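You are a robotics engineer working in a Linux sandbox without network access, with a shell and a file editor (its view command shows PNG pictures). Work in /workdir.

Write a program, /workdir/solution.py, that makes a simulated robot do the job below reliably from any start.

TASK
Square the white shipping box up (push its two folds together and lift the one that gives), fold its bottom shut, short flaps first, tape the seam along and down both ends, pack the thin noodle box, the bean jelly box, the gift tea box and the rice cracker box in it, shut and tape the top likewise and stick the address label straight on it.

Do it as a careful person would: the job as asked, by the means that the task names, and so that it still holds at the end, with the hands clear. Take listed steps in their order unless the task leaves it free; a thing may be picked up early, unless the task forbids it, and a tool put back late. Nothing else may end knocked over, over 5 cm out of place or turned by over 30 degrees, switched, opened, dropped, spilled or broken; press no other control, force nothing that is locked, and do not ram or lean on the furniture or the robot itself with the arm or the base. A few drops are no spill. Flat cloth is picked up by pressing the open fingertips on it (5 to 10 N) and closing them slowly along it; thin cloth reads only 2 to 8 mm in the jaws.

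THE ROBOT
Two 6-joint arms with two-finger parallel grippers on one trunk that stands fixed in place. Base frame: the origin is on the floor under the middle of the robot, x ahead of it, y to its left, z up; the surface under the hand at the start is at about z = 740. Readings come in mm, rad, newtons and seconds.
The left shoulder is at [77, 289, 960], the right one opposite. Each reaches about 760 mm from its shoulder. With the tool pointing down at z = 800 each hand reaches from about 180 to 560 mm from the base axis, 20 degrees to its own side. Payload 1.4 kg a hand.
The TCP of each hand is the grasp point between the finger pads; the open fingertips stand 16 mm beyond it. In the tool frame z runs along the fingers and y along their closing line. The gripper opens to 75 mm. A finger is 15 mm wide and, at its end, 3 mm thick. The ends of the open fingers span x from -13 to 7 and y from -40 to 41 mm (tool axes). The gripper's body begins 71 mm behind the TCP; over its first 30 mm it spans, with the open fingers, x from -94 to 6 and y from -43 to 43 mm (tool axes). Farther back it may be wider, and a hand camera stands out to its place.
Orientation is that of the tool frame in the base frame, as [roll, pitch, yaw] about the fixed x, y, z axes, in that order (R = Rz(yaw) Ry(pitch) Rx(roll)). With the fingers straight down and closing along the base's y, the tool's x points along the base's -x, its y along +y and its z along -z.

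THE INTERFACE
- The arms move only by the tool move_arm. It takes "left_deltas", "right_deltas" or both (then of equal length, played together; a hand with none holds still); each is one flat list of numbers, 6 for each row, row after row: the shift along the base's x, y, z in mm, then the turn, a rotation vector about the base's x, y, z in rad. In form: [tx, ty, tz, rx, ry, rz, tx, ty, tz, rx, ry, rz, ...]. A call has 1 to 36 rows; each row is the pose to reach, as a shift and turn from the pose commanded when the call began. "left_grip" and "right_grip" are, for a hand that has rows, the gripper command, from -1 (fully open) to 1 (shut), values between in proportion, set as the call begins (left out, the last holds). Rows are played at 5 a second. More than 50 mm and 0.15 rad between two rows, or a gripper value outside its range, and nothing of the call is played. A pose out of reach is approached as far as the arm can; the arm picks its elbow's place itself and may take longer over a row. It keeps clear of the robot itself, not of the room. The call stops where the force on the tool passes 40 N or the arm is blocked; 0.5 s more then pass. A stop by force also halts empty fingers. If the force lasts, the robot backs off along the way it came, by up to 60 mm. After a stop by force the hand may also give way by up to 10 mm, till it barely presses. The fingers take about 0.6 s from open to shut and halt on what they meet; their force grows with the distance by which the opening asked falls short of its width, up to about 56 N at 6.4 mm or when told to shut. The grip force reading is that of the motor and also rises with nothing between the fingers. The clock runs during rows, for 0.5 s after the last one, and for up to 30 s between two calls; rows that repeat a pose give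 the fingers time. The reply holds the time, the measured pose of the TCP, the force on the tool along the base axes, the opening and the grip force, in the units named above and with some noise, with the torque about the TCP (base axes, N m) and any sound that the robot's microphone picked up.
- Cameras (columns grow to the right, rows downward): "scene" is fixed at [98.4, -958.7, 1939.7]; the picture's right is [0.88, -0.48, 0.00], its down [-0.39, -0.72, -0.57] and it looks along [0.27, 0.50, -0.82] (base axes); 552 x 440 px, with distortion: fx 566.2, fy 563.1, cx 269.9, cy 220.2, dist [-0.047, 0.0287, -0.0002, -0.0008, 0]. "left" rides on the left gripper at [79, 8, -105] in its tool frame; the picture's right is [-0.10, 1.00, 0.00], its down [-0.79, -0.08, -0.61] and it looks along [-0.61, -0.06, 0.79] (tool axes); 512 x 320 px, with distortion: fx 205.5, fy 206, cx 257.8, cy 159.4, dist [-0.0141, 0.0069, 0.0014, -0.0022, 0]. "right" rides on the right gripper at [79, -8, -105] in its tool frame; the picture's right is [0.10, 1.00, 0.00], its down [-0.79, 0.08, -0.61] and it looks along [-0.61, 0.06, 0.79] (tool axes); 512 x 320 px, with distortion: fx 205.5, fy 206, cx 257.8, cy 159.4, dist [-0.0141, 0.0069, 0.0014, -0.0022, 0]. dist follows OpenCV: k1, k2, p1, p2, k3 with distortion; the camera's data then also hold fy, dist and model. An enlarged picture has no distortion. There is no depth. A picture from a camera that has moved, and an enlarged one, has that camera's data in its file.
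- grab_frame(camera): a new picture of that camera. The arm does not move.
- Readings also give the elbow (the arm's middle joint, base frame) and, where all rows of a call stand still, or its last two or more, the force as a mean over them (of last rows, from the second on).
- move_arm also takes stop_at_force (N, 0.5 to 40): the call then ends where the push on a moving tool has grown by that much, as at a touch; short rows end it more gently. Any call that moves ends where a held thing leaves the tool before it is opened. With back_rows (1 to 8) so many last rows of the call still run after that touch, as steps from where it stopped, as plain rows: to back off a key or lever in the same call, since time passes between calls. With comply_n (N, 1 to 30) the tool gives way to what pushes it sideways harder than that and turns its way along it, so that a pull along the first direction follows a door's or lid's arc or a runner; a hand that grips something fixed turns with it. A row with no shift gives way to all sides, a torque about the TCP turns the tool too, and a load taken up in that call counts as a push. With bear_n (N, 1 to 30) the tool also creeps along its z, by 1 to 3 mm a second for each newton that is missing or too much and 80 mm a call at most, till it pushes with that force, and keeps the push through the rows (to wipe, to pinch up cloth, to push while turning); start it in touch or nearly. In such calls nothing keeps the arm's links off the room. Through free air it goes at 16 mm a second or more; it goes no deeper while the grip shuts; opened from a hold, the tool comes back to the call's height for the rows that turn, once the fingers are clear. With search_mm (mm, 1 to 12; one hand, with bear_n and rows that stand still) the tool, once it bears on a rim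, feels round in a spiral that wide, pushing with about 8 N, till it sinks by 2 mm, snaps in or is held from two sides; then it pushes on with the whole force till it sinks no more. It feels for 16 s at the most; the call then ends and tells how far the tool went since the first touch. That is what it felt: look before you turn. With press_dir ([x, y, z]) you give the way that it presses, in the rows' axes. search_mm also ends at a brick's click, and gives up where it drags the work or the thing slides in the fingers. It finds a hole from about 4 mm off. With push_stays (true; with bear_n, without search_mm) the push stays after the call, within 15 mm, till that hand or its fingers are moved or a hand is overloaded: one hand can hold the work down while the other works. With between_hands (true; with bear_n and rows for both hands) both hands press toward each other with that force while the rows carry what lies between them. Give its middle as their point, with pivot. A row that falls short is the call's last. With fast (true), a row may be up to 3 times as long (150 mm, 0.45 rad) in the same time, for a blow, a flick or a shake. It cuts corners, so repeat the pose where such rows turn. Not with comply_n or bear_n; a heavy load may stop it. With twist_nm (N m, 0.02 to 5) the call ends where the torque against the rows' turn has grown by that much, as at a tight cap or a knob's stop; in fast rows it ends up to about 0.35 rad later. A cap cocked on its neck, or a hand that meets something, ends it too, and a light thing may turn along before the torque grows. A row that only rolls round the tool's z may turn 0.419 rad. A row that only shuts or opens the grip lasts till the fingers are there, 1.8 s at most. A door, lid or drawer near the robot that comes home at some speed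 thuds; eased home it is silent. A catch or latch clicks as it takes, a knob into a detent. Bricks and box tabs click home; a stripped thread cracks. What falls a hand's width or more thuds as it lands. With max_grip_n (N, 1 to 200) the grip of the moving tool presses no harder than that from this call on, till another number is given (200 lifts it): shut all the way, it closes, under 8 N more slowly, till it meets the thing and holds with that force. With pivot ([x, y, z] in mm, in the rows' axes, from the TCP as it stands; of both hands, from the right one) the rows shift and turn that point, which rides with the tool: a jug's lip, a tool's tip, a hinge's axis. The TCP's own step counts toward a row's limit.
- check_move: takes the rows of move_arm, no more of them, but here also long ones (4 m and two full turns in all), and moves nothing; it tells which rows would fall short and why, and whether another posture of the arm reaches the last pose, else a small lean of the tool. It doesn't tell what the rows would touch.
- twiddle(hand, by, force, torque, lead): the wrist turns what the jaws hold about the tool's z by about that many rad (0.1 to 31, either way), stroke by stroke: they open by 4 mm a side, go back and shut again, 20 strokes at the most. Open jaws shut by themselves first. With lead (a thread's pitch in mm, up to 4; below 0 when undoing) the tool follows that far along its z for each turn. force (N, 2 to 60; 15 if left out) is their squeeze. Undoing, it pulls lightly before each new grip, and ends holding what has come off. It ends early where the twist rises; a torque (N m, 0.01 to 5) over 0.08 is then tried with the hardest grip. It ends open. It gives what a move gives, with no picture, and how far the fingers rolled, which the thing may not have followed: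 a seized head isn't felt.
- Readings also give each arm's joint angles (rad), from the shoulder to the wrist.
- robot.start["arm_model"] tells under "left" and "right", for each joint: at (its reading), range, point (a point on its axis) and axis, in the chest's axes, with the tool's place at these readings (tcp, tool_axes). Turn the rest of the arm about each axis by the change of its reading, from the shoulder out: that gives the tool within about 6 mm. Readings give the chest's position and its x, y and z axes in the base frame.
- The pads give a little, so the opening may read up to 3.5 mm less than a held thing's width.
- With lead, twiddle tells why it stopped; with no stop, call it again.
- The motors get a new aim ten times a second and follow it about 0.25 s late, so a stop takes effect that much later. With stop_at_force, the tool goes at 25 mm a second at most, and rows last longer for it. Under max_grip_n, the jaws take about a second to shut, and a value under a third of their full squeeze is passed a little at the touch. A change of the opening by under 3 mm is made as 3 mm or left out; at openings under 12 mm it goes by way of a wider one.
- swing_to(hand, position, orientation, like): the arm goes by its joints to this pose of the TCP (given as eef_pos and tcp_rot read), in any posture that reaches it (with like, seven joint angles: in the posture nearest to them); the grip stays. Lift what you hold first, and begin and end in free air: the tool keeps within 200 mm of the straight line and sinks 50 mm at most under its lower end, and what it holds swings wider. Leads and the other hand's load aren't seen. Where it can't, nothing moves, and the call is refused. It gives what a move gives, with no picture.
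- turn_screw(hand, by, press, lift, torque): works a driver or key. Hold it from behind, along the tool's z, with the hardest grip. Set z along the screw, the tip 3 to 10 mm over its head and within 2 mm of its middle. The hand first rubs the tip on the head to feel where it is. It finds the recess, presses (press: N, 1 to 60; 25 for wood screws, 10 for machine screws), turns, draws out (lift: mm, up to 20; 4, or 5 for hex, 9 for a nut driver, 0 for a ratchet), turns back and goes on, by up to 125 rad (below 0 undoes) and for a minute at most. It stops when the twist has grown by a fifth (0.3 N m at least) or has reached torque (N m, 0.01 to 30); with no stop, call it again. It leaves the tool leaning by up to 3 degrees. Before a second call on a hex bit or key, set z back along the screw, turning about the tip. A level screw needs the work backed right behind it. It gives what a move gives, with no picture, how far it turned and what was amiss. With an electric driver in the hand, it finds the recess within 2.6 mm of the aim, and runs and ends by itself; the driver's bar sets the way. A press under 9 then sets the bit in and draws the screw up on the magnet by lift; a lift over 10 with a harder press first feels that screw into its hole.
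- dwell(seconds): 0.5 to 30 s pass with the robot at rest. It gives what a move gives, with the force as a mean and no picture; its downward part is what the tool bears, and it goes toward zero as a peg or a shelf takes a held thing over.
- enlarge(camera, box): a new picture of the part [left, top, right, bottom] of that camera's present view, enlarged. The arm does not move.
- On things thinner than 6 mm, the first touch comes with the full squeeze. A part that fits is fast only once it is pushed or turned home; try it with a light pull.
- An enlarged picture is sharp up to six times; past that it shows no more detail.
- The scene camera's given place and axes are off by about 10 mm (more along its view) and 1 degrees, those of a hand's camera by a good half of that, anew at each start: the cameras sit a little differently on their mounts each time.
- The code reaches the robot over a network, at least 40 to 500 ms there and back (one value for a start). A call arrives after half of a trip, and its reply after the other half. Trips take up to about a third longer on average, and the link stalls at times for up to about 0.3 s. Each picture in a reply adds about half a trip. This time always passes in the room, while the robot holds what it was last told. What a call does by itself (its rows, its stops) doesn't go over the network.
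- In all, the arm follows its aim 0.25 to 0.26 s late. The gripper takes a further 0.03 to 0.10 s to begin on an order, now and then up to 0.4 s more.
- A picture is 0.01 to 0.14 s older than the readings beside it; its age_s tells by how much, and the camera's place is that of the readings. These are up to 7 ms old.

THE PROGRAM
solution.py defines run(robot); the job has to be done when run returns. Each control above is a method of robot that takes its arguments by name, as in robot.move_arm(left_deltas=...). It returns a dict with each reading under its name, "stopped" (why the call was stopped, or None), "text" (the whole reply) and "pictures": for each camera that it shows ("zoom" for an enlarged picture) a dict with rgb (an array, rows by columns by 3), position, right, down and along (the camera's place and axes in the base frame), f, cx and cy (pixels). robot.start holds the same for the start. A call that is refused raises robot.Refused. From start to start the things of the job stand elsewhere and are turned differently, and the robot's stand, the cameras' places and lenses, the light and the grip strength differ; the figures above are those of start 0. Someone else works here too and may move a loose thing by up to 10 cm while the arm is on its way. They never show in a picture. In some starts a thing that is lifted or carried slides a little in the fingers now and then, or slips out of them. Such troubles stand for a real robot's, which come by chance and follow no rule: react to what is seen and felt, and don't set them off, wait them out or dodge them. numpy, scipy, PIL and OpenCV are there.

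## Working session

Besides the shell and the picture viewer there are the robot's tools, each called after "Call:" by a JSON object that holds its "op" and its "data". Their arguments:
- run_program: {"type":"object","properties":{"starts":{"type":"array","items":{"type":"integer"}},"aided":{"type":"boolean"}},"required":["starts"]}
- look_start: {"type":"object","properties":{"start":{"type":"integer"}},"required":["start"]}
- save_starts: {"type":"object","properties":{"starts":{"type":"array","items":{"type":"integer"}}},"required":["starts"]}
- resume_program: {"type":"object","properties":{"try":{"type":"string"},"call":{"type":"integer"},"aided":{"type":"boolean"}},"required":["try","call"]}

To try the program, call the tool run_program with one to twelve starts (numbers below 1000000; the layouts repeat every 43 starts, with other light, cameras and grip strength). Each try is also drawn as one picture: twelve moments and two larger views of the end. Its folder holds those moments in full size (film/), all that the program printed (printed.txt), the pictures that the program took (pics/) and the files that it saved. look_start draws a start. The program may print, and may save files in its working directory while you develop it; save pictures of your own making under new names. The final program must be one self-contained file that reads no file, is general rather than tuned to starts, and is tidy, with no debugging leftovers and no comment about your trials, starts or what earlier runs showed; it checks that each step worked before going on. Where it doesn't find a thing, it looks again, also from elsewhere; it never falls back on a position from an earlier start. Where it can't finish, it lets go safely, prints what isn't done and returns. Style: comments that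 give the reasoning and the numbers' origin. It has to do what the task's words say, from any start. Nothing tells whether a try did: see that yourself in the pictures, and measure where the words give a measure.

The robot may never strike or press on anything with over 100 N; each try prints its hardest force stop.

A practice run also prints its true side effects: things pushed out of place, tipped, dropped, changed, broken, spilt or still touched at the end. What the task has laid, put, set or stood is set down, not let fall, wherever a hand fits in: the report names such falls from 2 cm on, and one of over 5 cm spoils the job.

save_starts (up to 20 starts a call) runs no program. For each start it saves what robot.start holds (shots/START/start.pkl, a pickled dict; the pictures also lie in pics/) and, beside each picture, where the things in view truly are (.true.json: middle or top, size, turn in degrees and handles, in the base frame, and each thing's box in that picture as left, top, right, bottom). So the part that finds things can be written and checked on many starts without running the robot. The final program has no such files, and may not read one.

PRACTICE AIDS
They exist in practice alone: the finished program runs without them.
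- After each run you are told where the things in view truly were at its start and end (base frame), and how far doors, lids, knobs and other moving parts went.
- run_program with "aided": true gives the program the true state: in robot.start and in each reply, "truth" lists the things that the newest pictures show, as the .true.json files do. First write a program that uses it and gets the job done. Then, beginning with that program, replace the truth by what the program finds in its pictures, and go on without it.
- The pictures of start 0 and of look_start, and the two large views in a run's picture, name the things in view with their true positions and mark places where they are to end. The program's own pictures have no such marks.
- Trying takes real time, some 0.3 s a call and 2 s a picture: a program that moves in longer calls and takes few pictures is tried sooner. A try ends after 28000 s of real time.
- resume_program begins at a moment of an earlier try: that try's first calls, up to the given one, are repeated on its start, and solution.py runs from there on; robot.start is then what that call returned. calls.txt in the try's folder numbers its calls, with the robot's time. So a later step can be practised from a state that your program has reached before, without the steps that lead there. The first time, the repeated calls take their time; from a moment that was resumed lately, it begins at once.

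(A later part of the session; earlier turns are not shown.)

View /workdir/v/a.png

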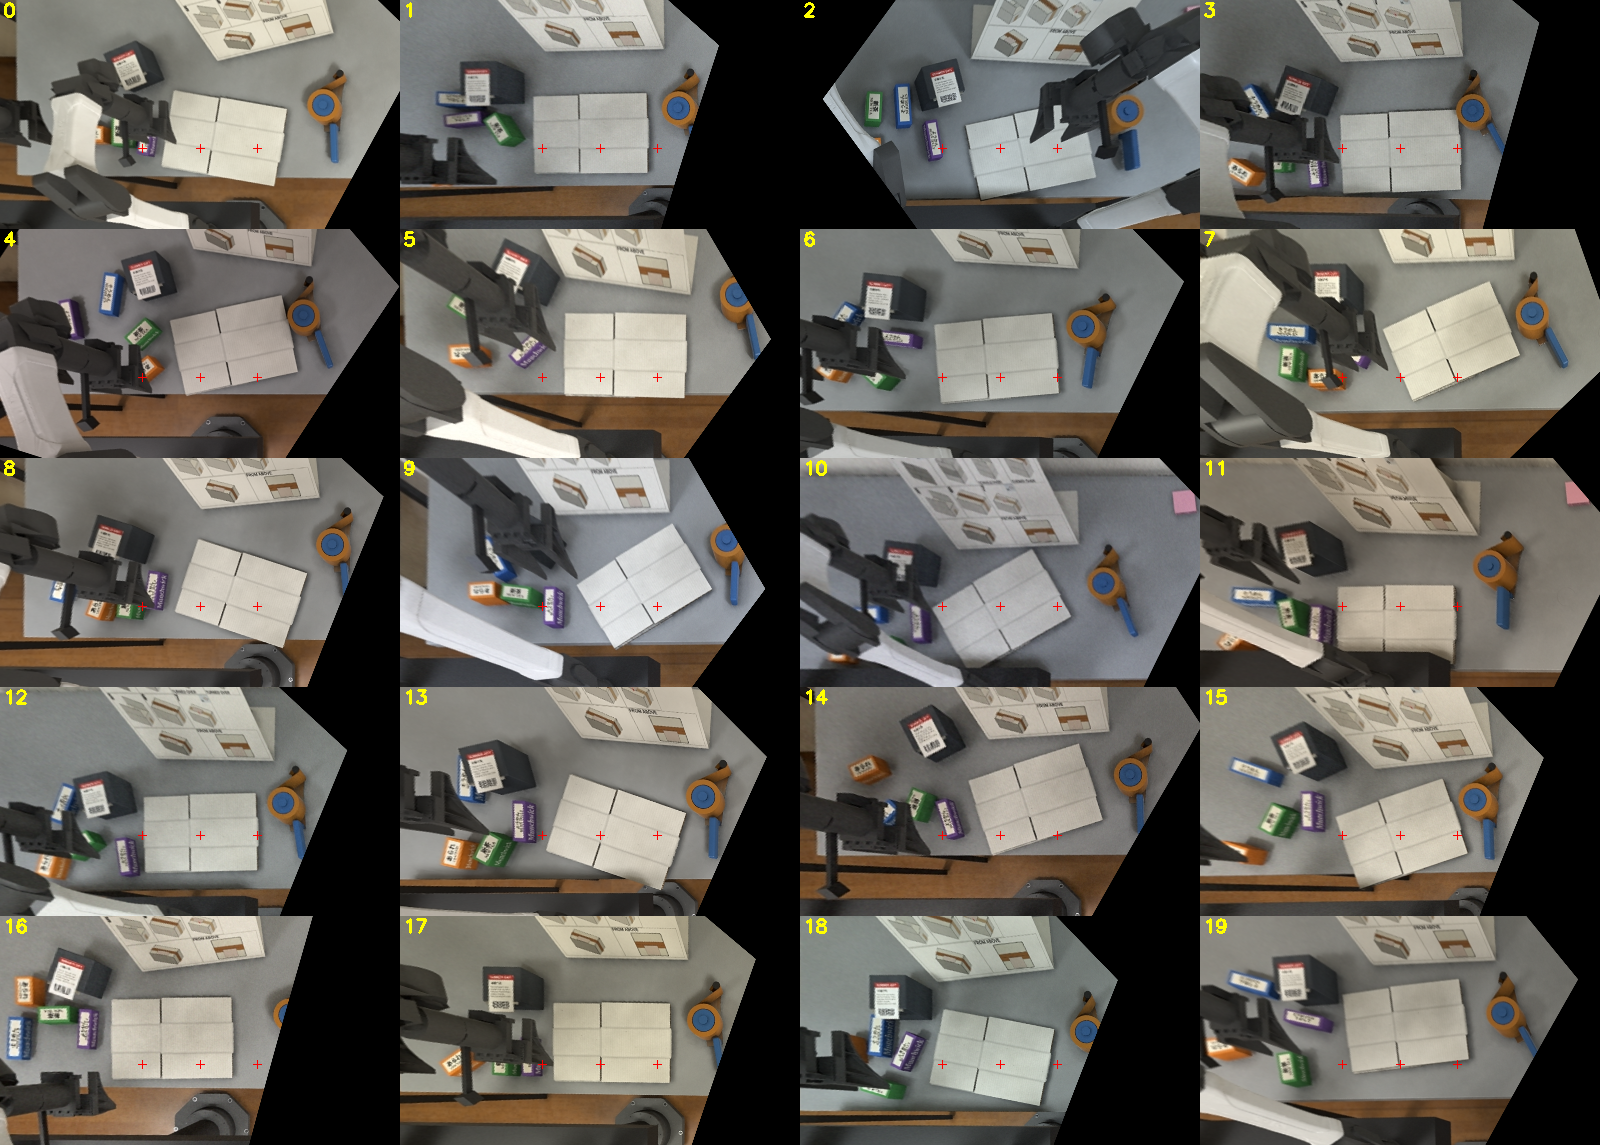

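```bash
cd /workdir && ls && wc -l *.py
```

```text
__pycache__
cal0.pkl
cal1.pkl
cal7.pkl
calib.py
calib2.py
calib3.py
col.py
core.py
core_old.py
dev.py
dry.py
dv.py
edge.py
gr2.py
gun.py
gunreach.py
job.py
job2.py
kin.py
label_try.py
layouts.py
mkcal.py
mont.py
off.py
pack.py
pics
r.sh
reach.py
rect.py
runs
shots
shut.py
solution.py
st.py
start0
t1.py
t2.py
t3.py
t4.py
t5.py
top.py
v
    35 calib.py
    33 calib2.py
    13 calib3.py
    44 col.py
   332 core.py
   294 core_old.py
   130 dev.py
    18 dry.py
    47 dv.py
    70 edge.py
     9 gr2.py
    15 gun.py
    21 gunreach.py
   133 job.py
   113 job2.py
    30 kin.py
    25 label_try.py
    25 layouts.py
    18 mkcal.py
    15 mont.py
     6 off.py
   157 pack.py
    14 reach.py
    17 rect.py
    46 shut.py
    25 solution.py
    30 st.py
     7 t1.py
     6 t2.py
    14 t3.py
    11 t4.py
    19 t5.py
    15 top.py
  1787 total
```

```bash
cd /workdir && cat core.py
```

```text
import numpy as np
import cv2
from scipy.ndimage import gaussian_filter, map_coordinates
from scipy.optimize import least_squares
from scipy.spatial.transform import Rotation

HANDS = ('left', 'right')
X, Y, Z = np.eye(3)
TABLE = 740.0
TIP = 16.0                      # the fingertips stand this far beyond the TCP


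class Trouble(Exception):
    """A step did not work and cannot be mended."""


def vec(*a):
    return np.array(a, float)


def unit(v):
    v = np.asarray(v, float)
    return v / np.linalg.norm(v)


def cross(a, b):
    return np.array([a[1] * b[2] - a[2] * b[1], a[2] * b[0] - a[0] * b[2], a[0] * b[1] - a[1] * b[0]])


def sind(a):
    return np.sin(np.radians(a))


def cosd(a):
    return np.cos(np.radians(a))


def wrap(a, period=360.0):
    return (a + period / 2) % period - period / 2


def heading(v):
    return float(np.degrees(np.arctan2(v[1], v[0])))


def rot(axis, angle):
    """Rotation matrix about a unit axis, angle in rad."""
    x, y, z = axis
    c, s = np.cos(angle), np.sin(angle)
    k = 1 - c
    return np.array([[c + x * x * k, x * y * k - z * s, x * z * k + y * s],
                     [y * x * k + z * s, c + y * y * k, y * z * k - x * s],
                     [z * x * k - y * s, z * y * k + x * s, c + z * z * k]])


def turn(axis, degrees):
    return rot(axis, np.radians(degrees))


def expm(v):
    n = np.linalg.norm(v)
    return np.eye(3) if n < 1e-12 else rot(np.asarray(v) / n, n)


def logm(R):
    v = vec(R[2, 1] - R[1, 2], R[0, 2] - R[2, 0], R[1, 0] - R[0, 1]) / 2
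    s, c = np.linalg.norm(v), (np.trace(R) - 1) / 2
    if c < -0.9:
        return Rotation.from_matrix(R).as_rotvec()
    return v if s < 1e-9 else v * np.arctan2(s, c) / s


def tool(z, x=None, y=None):
    """Tool orientation with the fingers along z and its x (or y) as near to the given one as can be."""
    z = unit(z)
    x = cross(y, z) if x is None else np.asarray(x, float)
    x = unit(x - z * (x @ z))
    return np.c_[x, cross(z, x), z]


def by_tip(p, R):
    """TCP pose that puts the fingertips at p."""
    return np.asarray(p, float) - TIP * R[:, 2], R


def between(a, b, s):
    return a[0] + (b[0] - a[0]) * s, expm(s * logm(b[1] @ a[1].T)) @ a[1]


# ---------------------------------------------------------------- the arms

class Arm:
    """Kinematics of one arm: as the motors read it, and as it truly stands."""
    JOINTS = [0, 1, 3, 4, 5, 6]                         # the third reading is a fixed dummy
    MASS = (1.24, 0.85, 0.46, 0.35, 0.7)                # kg, upper arm to gripper: rough, they only scale the sag
    SAG = np.radians([0, 0.045, 0.03, 0.42, 0.7, 0])    # rad per N m of gravity, measured with the hand cameras

    STIFF = vec(80, 80, 80, 12, 12, 12)                 # N m per rad by which a joint lags its command

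    def __init__(self, model, chest):
        self.at = np.array(model['at'])[self.JOINTS]
        self.range = np.array(model['range'])[self.JOINTS]
        self.point = np.array(model['point'])[self.JOINTS] + chest
        self.axis = np.array([unit(a) for a in np.array(model['axis'])[self.JOINTS]])
        self.tcp = np.array(model['tcp']) + chest
        self.axes = Rotation.from_matrix(np.array(model['tool_axes']).T).as_matrix()
        self.base = self.point[0]
        # Joint zeros (6, rad), tilt (2, rad) and shift (3, mm) of the foot, shift (3, mm) and turn (3, rad) of the camera.
        self.error = np.zeros(17)
        self.load = (0.0, np.zeros(3))                  # weight (N) and centre (tool axes) of what the hand holds
        self.works_at = TIP * Z                         # the point (tool axes) with which the hand pushes

    def chain(self, q):
        """TCP, tool axes, and each joint's point and axis for these joint angles."""
        R, t, points, axes = np.eye(3), np.zeros(3), [], []
        for p, a, d in zip(self.point, self.axis, q - self.at):
            points.append(R @ p + t)
            axes.append(R @ a)
            step = rot(a, d)
            t = t + R @ (p - step @ p)
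            R = R @ step
        return R @ self.tcp + t, R @ self.axes, np.array(points), np.array(axes)

    def sag(self, q):
        p, R, points, axes = self.chain(q)
        centres = np.vstack([(points[1:5] + points[2:6]) / 2, p + R @ vec(-40, 0, -100)])
        out = np.zeros(6)
        for i in range(1, 5):
            moment = (centres[i - 1:] - points[i]).T @ self.MASS[i - 1:]
            moment += (p + R @ self.load[1] - points[i]) * self.load[0] / 9.81
            out[i] = self.SAG[i] * (axes[i] @ cross(moment, -Z)) * 9.81e-3
        return out

    def command(self, q, push):
        """The pose to command so that the soft joints stand at q while they bear the load and push with this force."""
        p, R, points, axes = self.chain(q)
        torque = (np.cross(axes, p + R @ self.works_at - points) @ push
                  + np.cross(axes, p + R @ self.load[1] - points) @ Z * self.load[0]) / 1000
        return self.chain(np.clip(q + torque / self.STIFF, self.range[:, 0] + 0.004, self.range[:, 1] - 0.004))[:2]

    def foot(self, error):
        R = expm(vec(error[6], error[7], 0))
        return self.base - R @ self.base + error[8:11], R

    def true_pose(self, q, error=None, sag=None):
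        error = self.error if error is None else error
        p, R = self.chain(q + error[:6] + (self.sag(q) if sag is None else sag))[:2]
        t, F = self.foot(error)
        return F @ p + t, F @ R

    def solve(self, pose, q, steps=40):
        """Joint angles for a pose as the motors would read it, and by how much they miss it (mm)."""
        q = np.array(q, float)
        for _ in range(steps):
            p, R, points, axes = self.chain(q)
            miss = np.r_[pose[0] - p, 200 * logm(pose[1] @ R.T)]        # a rad counts as 200 mm, the hand's length
            if miss @ miss < 0.01:
                break
            J = np.vstack([np.cross(axes, p - points).T, 200 * axes.T])
            step = np.linalg.solve(J.T @ J + 30 * np.eye(6), J.T @ miss)
            step *= min(1.0, 0.5 / np.abs(step).max())
            new = np.clip(q + step, self.range[:, 0] - 0.3, self.range[:, 1] + 0.3)
            if np.abs(new - q).max() < 1e-4:
                break
            q = new
        return q, float(np.linalg.norm(miss))

    def readings_for(self, pose, q):
        """Joint readings at which the tool truly has this pose, and the room left (rad; below 0: out of reach)."""
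        t, F = self.foot(self.error)
        true, miss = self.solve((F.T @ (pose[0] - t), F.T @ pose[1]), q + self.error[:6])
        q = true - self.error[:6] - self.sag(true)
        room = min((q - self.range[:, 0]).min(), (self.range[:, 1] - q).min())
        return q, room if miss < 1 else min(room, -miss / 200)

    def posture(self, pose):
        """As readings_for, starting from an elbow-up posture that faces the pose."""
        wrist = pose[0] + pose[1] @ vec(-44, 0, -166)
        swing = np.radians(heading(wrist - self.base)) * self.axis[0, 2]
        return self.readings_for(pose, vec(swing, 0.5, 1.3, 0.7, 1.57, 0))


class Robot:
    """Moves the hands in true coordinates, and keeps track of what they were told."""

    def __init__(self, robot):
        self.robot = robot
        self.now = dict(robot.start)
        self.arm = {h: Arm(robot.start['arm_model'][h], np.array(robot.start['chest position'])) for h in HANDS}
        self.aim = {h: self.joints(h) for h in HANDS}            # commanded joint angles
        self.told = {h: self.read_pose(h) for h in HANDS}        # commanded pose, in the motors' terms
        self.push = {h: np.zeros(3) for h in HANDS}              # commanded push
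        self.scene_error = np.zeros(6)

    def call(self, name, **args):
        reply = getattr(self.robot, name)(**args)
        self.now.update(reply)
        return reply

    def joints(self, h):
        return np.array(self.now[h + '_joint angles'])[Arm.JOINTS]

    def read_pose(self, h):
        return np.array(self.now[h + '_eef_pos']), Rotation.from_euler('xyz', self.now[h + '_tcp_rot']).as_matrix()

    def pose(self, h):
        """Where the TCP truly is."""
        return self.arm[h].true_pose(self.joints(h))

    def goal(self, h):
        """Where the TCP would truly be if it followed its command."""
        return self.arm[h].true_pose(self.aim[h])

    def tip(self, h):
        p, R = self.pose(h)
        return p + TIP * R[:, 2]

    def gap(self, h):
        return self.now[h + '_finger_gap']

    def force(self, h):
        return np.array(self.now[h + '_ft_force'])

    def play(self, tracks, grip=None, **options):
        """Plays rows of (joint readings, push). Returns why it stopped, or None."""
        poses = {h: [self.told[h]] for h in tracks}
        for k in range(max(len(t) for t in tracks.values())):
            step = {h: (poses[h][-1], self.arm[h].command(*t[min(k, len(t) - 1)])) for h, t in tracks.items()}
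            parts = 1 + int(max(max(np.linalg.norm(a[0] - b[0]) / 48, np.linalg.norm(logm(a[1] @ b[1].T)) / 0.145)
                                for a, b in step.values()))         # a row may be 50 mm and 0.15 rad long
            for h, (a, b) in step.items():
                poses[h] += [between(a, b, (i + 1) / parts) for i in range(parts)]
        for first in range(1, len(next(iter(poses.values()))), 36):
            args = dict(options)
            for h in poses:
                p0, R0 = self.told[h]
                rows = poses[h][first:first + 36]
                args[h + '_deltas'] = [float(x) for p, R in rows for x in np.r_[p - p0, logm(R @ R0.T)]]
                self.told[h] = rows[-1]
                if grip and h in grip and first == 1:
                    args[h + '_grip'] = float(grip[h])
            reply = self.call('move_arm', **args)
            short = [line for line in reply['text'].split('\n') if 'out of reach' in line]
            if reply['stopped'] or short:
                for h in poses:
                    self.aim[h], self.push[h], self.told[h] = self.joints(h), np.zeros(3), self.read_pose(h)
                return reply['stopped'] or short[0]
        for h, t in tracks.items():
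            self.aim[h], self.push[h] = t[-1]
        return None

    def reach(self, h, pose, q):
        q, room = self.arm[h].readings_for(pose, q)
        if room < -0.06:
            raise Trouble(f'the {h} hand cannot reach {np.round(pose[0])} ({room:.2f}, {np.round(q, 2).tolist()})')
        return np.clip(q, self.arm[h].range[:, 0] + 0.004, self.arm[h].range[:, 1] - 0.004)

    def room(self, h, poses):
        """The least room (rad) that the joints have along these poses."""
        q, least = self.arm[h].posture(poses[0])
        for pose in poses[1:]:
            if least < -0.3:
                break
            q, room = self.arm[h].readings_for(pose, q)
            least = min(least, room)
        return least

    def choose(self, h, way, options, enough=0.15):
        """The first of the options for which the poses way(*option) are well in reach, else the one nearest to it."""
        best = None
        for option in options:
            room = self.room(h, way(*option))
            if room >= enough:
                return option
            if best is None or room > best[0]:
                best = room, option
        return best[1]

    def move(self, left=None, right=None, speed=150, spin=0.6, hold=0, grip=None, **options):
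        """Straight lines through poses (place, axes and, if given, a push in N), both hands in step.

        speed is in mm/s and spin in rad/s; a push changes by 12 N a second at most."""
        ways = {h: w if isinstance(w, list) else [w] for h, w in zip(HANDS, (left, right)) if w is not None}
        legs = max(len(w) for w in ways.values())
        for h, w in ways.items():
            w = [(*pose, np.zeros(3))[:3] for pose in w]
            ways[h] = [(*self.goal(h), self.push[h])] + w + [w[-1]] * (legs - len(w))
        tracks = {h: [(self.aim[h], self.push[h])] for h in ways}
        for k in range(legs):
            time = max(max(np.linalg.norm(w[k + 1][0] - w[k][0]) / speed + np.linalg.norm(w[k + 1][2] - w[k][2]) / 12,
                           np.linalg.norm(logm(w[k + 1][1] @ w[k][1].T)) / spin) for w in ways.values())
            n = max(1, int(np.ceil(time * 5 - 0.05)))               # five rows a second
            for h, w in ways.items():
                for s in np.arange(1, n + 1) / n:
                    q = self.reach(h, between(w[k], w[k + 1], s), tracks[h][-1][0])
                    tracks[h].append((q, w[k][2] + (w[k + 1][2] - w[k][2]) * s))
        return self.play({h: t[1:] + t[-1:] * hold for h, t in tracks.items()}, grip, **options)

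    def swing(self, left=None, right=None, speed=220, spin=0.7, grip=None):
        """Goes to a pose by the joints, which gets round the wrist's limits."""
        tracks = {}
        for h, pose in zip(HANDS, (left, right)):
            if pose is None:
                continue
            arm, start, n = self.arm[h], self.aim[h], 4
            end, room = arm.posture(pose)
            if room < 0:
                raise Trouble(f'the {h} hand cannot reach {np.round(pose[0])} ({room:.2f}, {np.round(end, 2).tolist()})')
            while True:
                rows = [arm.chain(start + (end - start) * i / n)[:2] for i in range(n + 1)]
                load = 5 * max(max(np.linalg.norm(a[0] - b[0]) / speed, np.linalg.norm(logm(a[1] @ b[1].T)) / spin)
                               for a, b in zip(rows, rows[1:]))
                if load <= 1:
                    break
                n = int(n * load) + 1
            tracks[h] = [(start + (end - start) * (i + 1) / n, np.zeros(3)) for i in range(n)]
        return self.play(tracks, grip)

    def settle(self, left=None, right=None, within=1.2, tries=3):
        """In free air: makes up for the joints' friction, which leaves the tool some mm short of its command."""
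        want = {h: self.reach(h, p, self.aim[h]) for h, p in zip(HANDS, (left, right)) if p is not None}
        for _ in range(tries):
            miss = {h: np.linalg.norm(self.arm[h].true_pose(q)[0] - self.pose(h)[0]) for h, q in want.items()}
            if max(miss.values()) > 22:                             # far more than friction and a load explain
                raise Trouble('something is in the way of a hand')
            tracks = {h: [(self.aim[h] + np.clip(q - self.joints(h), -0.03, 0.03), np.zeros(3))] for h, q in want.items() if miss[h] > within}
            if not tracks:
                break
            self.play(tracks)

    def grip(self, h, value, rows=4, **options):
        return self.play({h: [(self.aim[h], self.push[h])] * rows}, {h: value}, **options)
```

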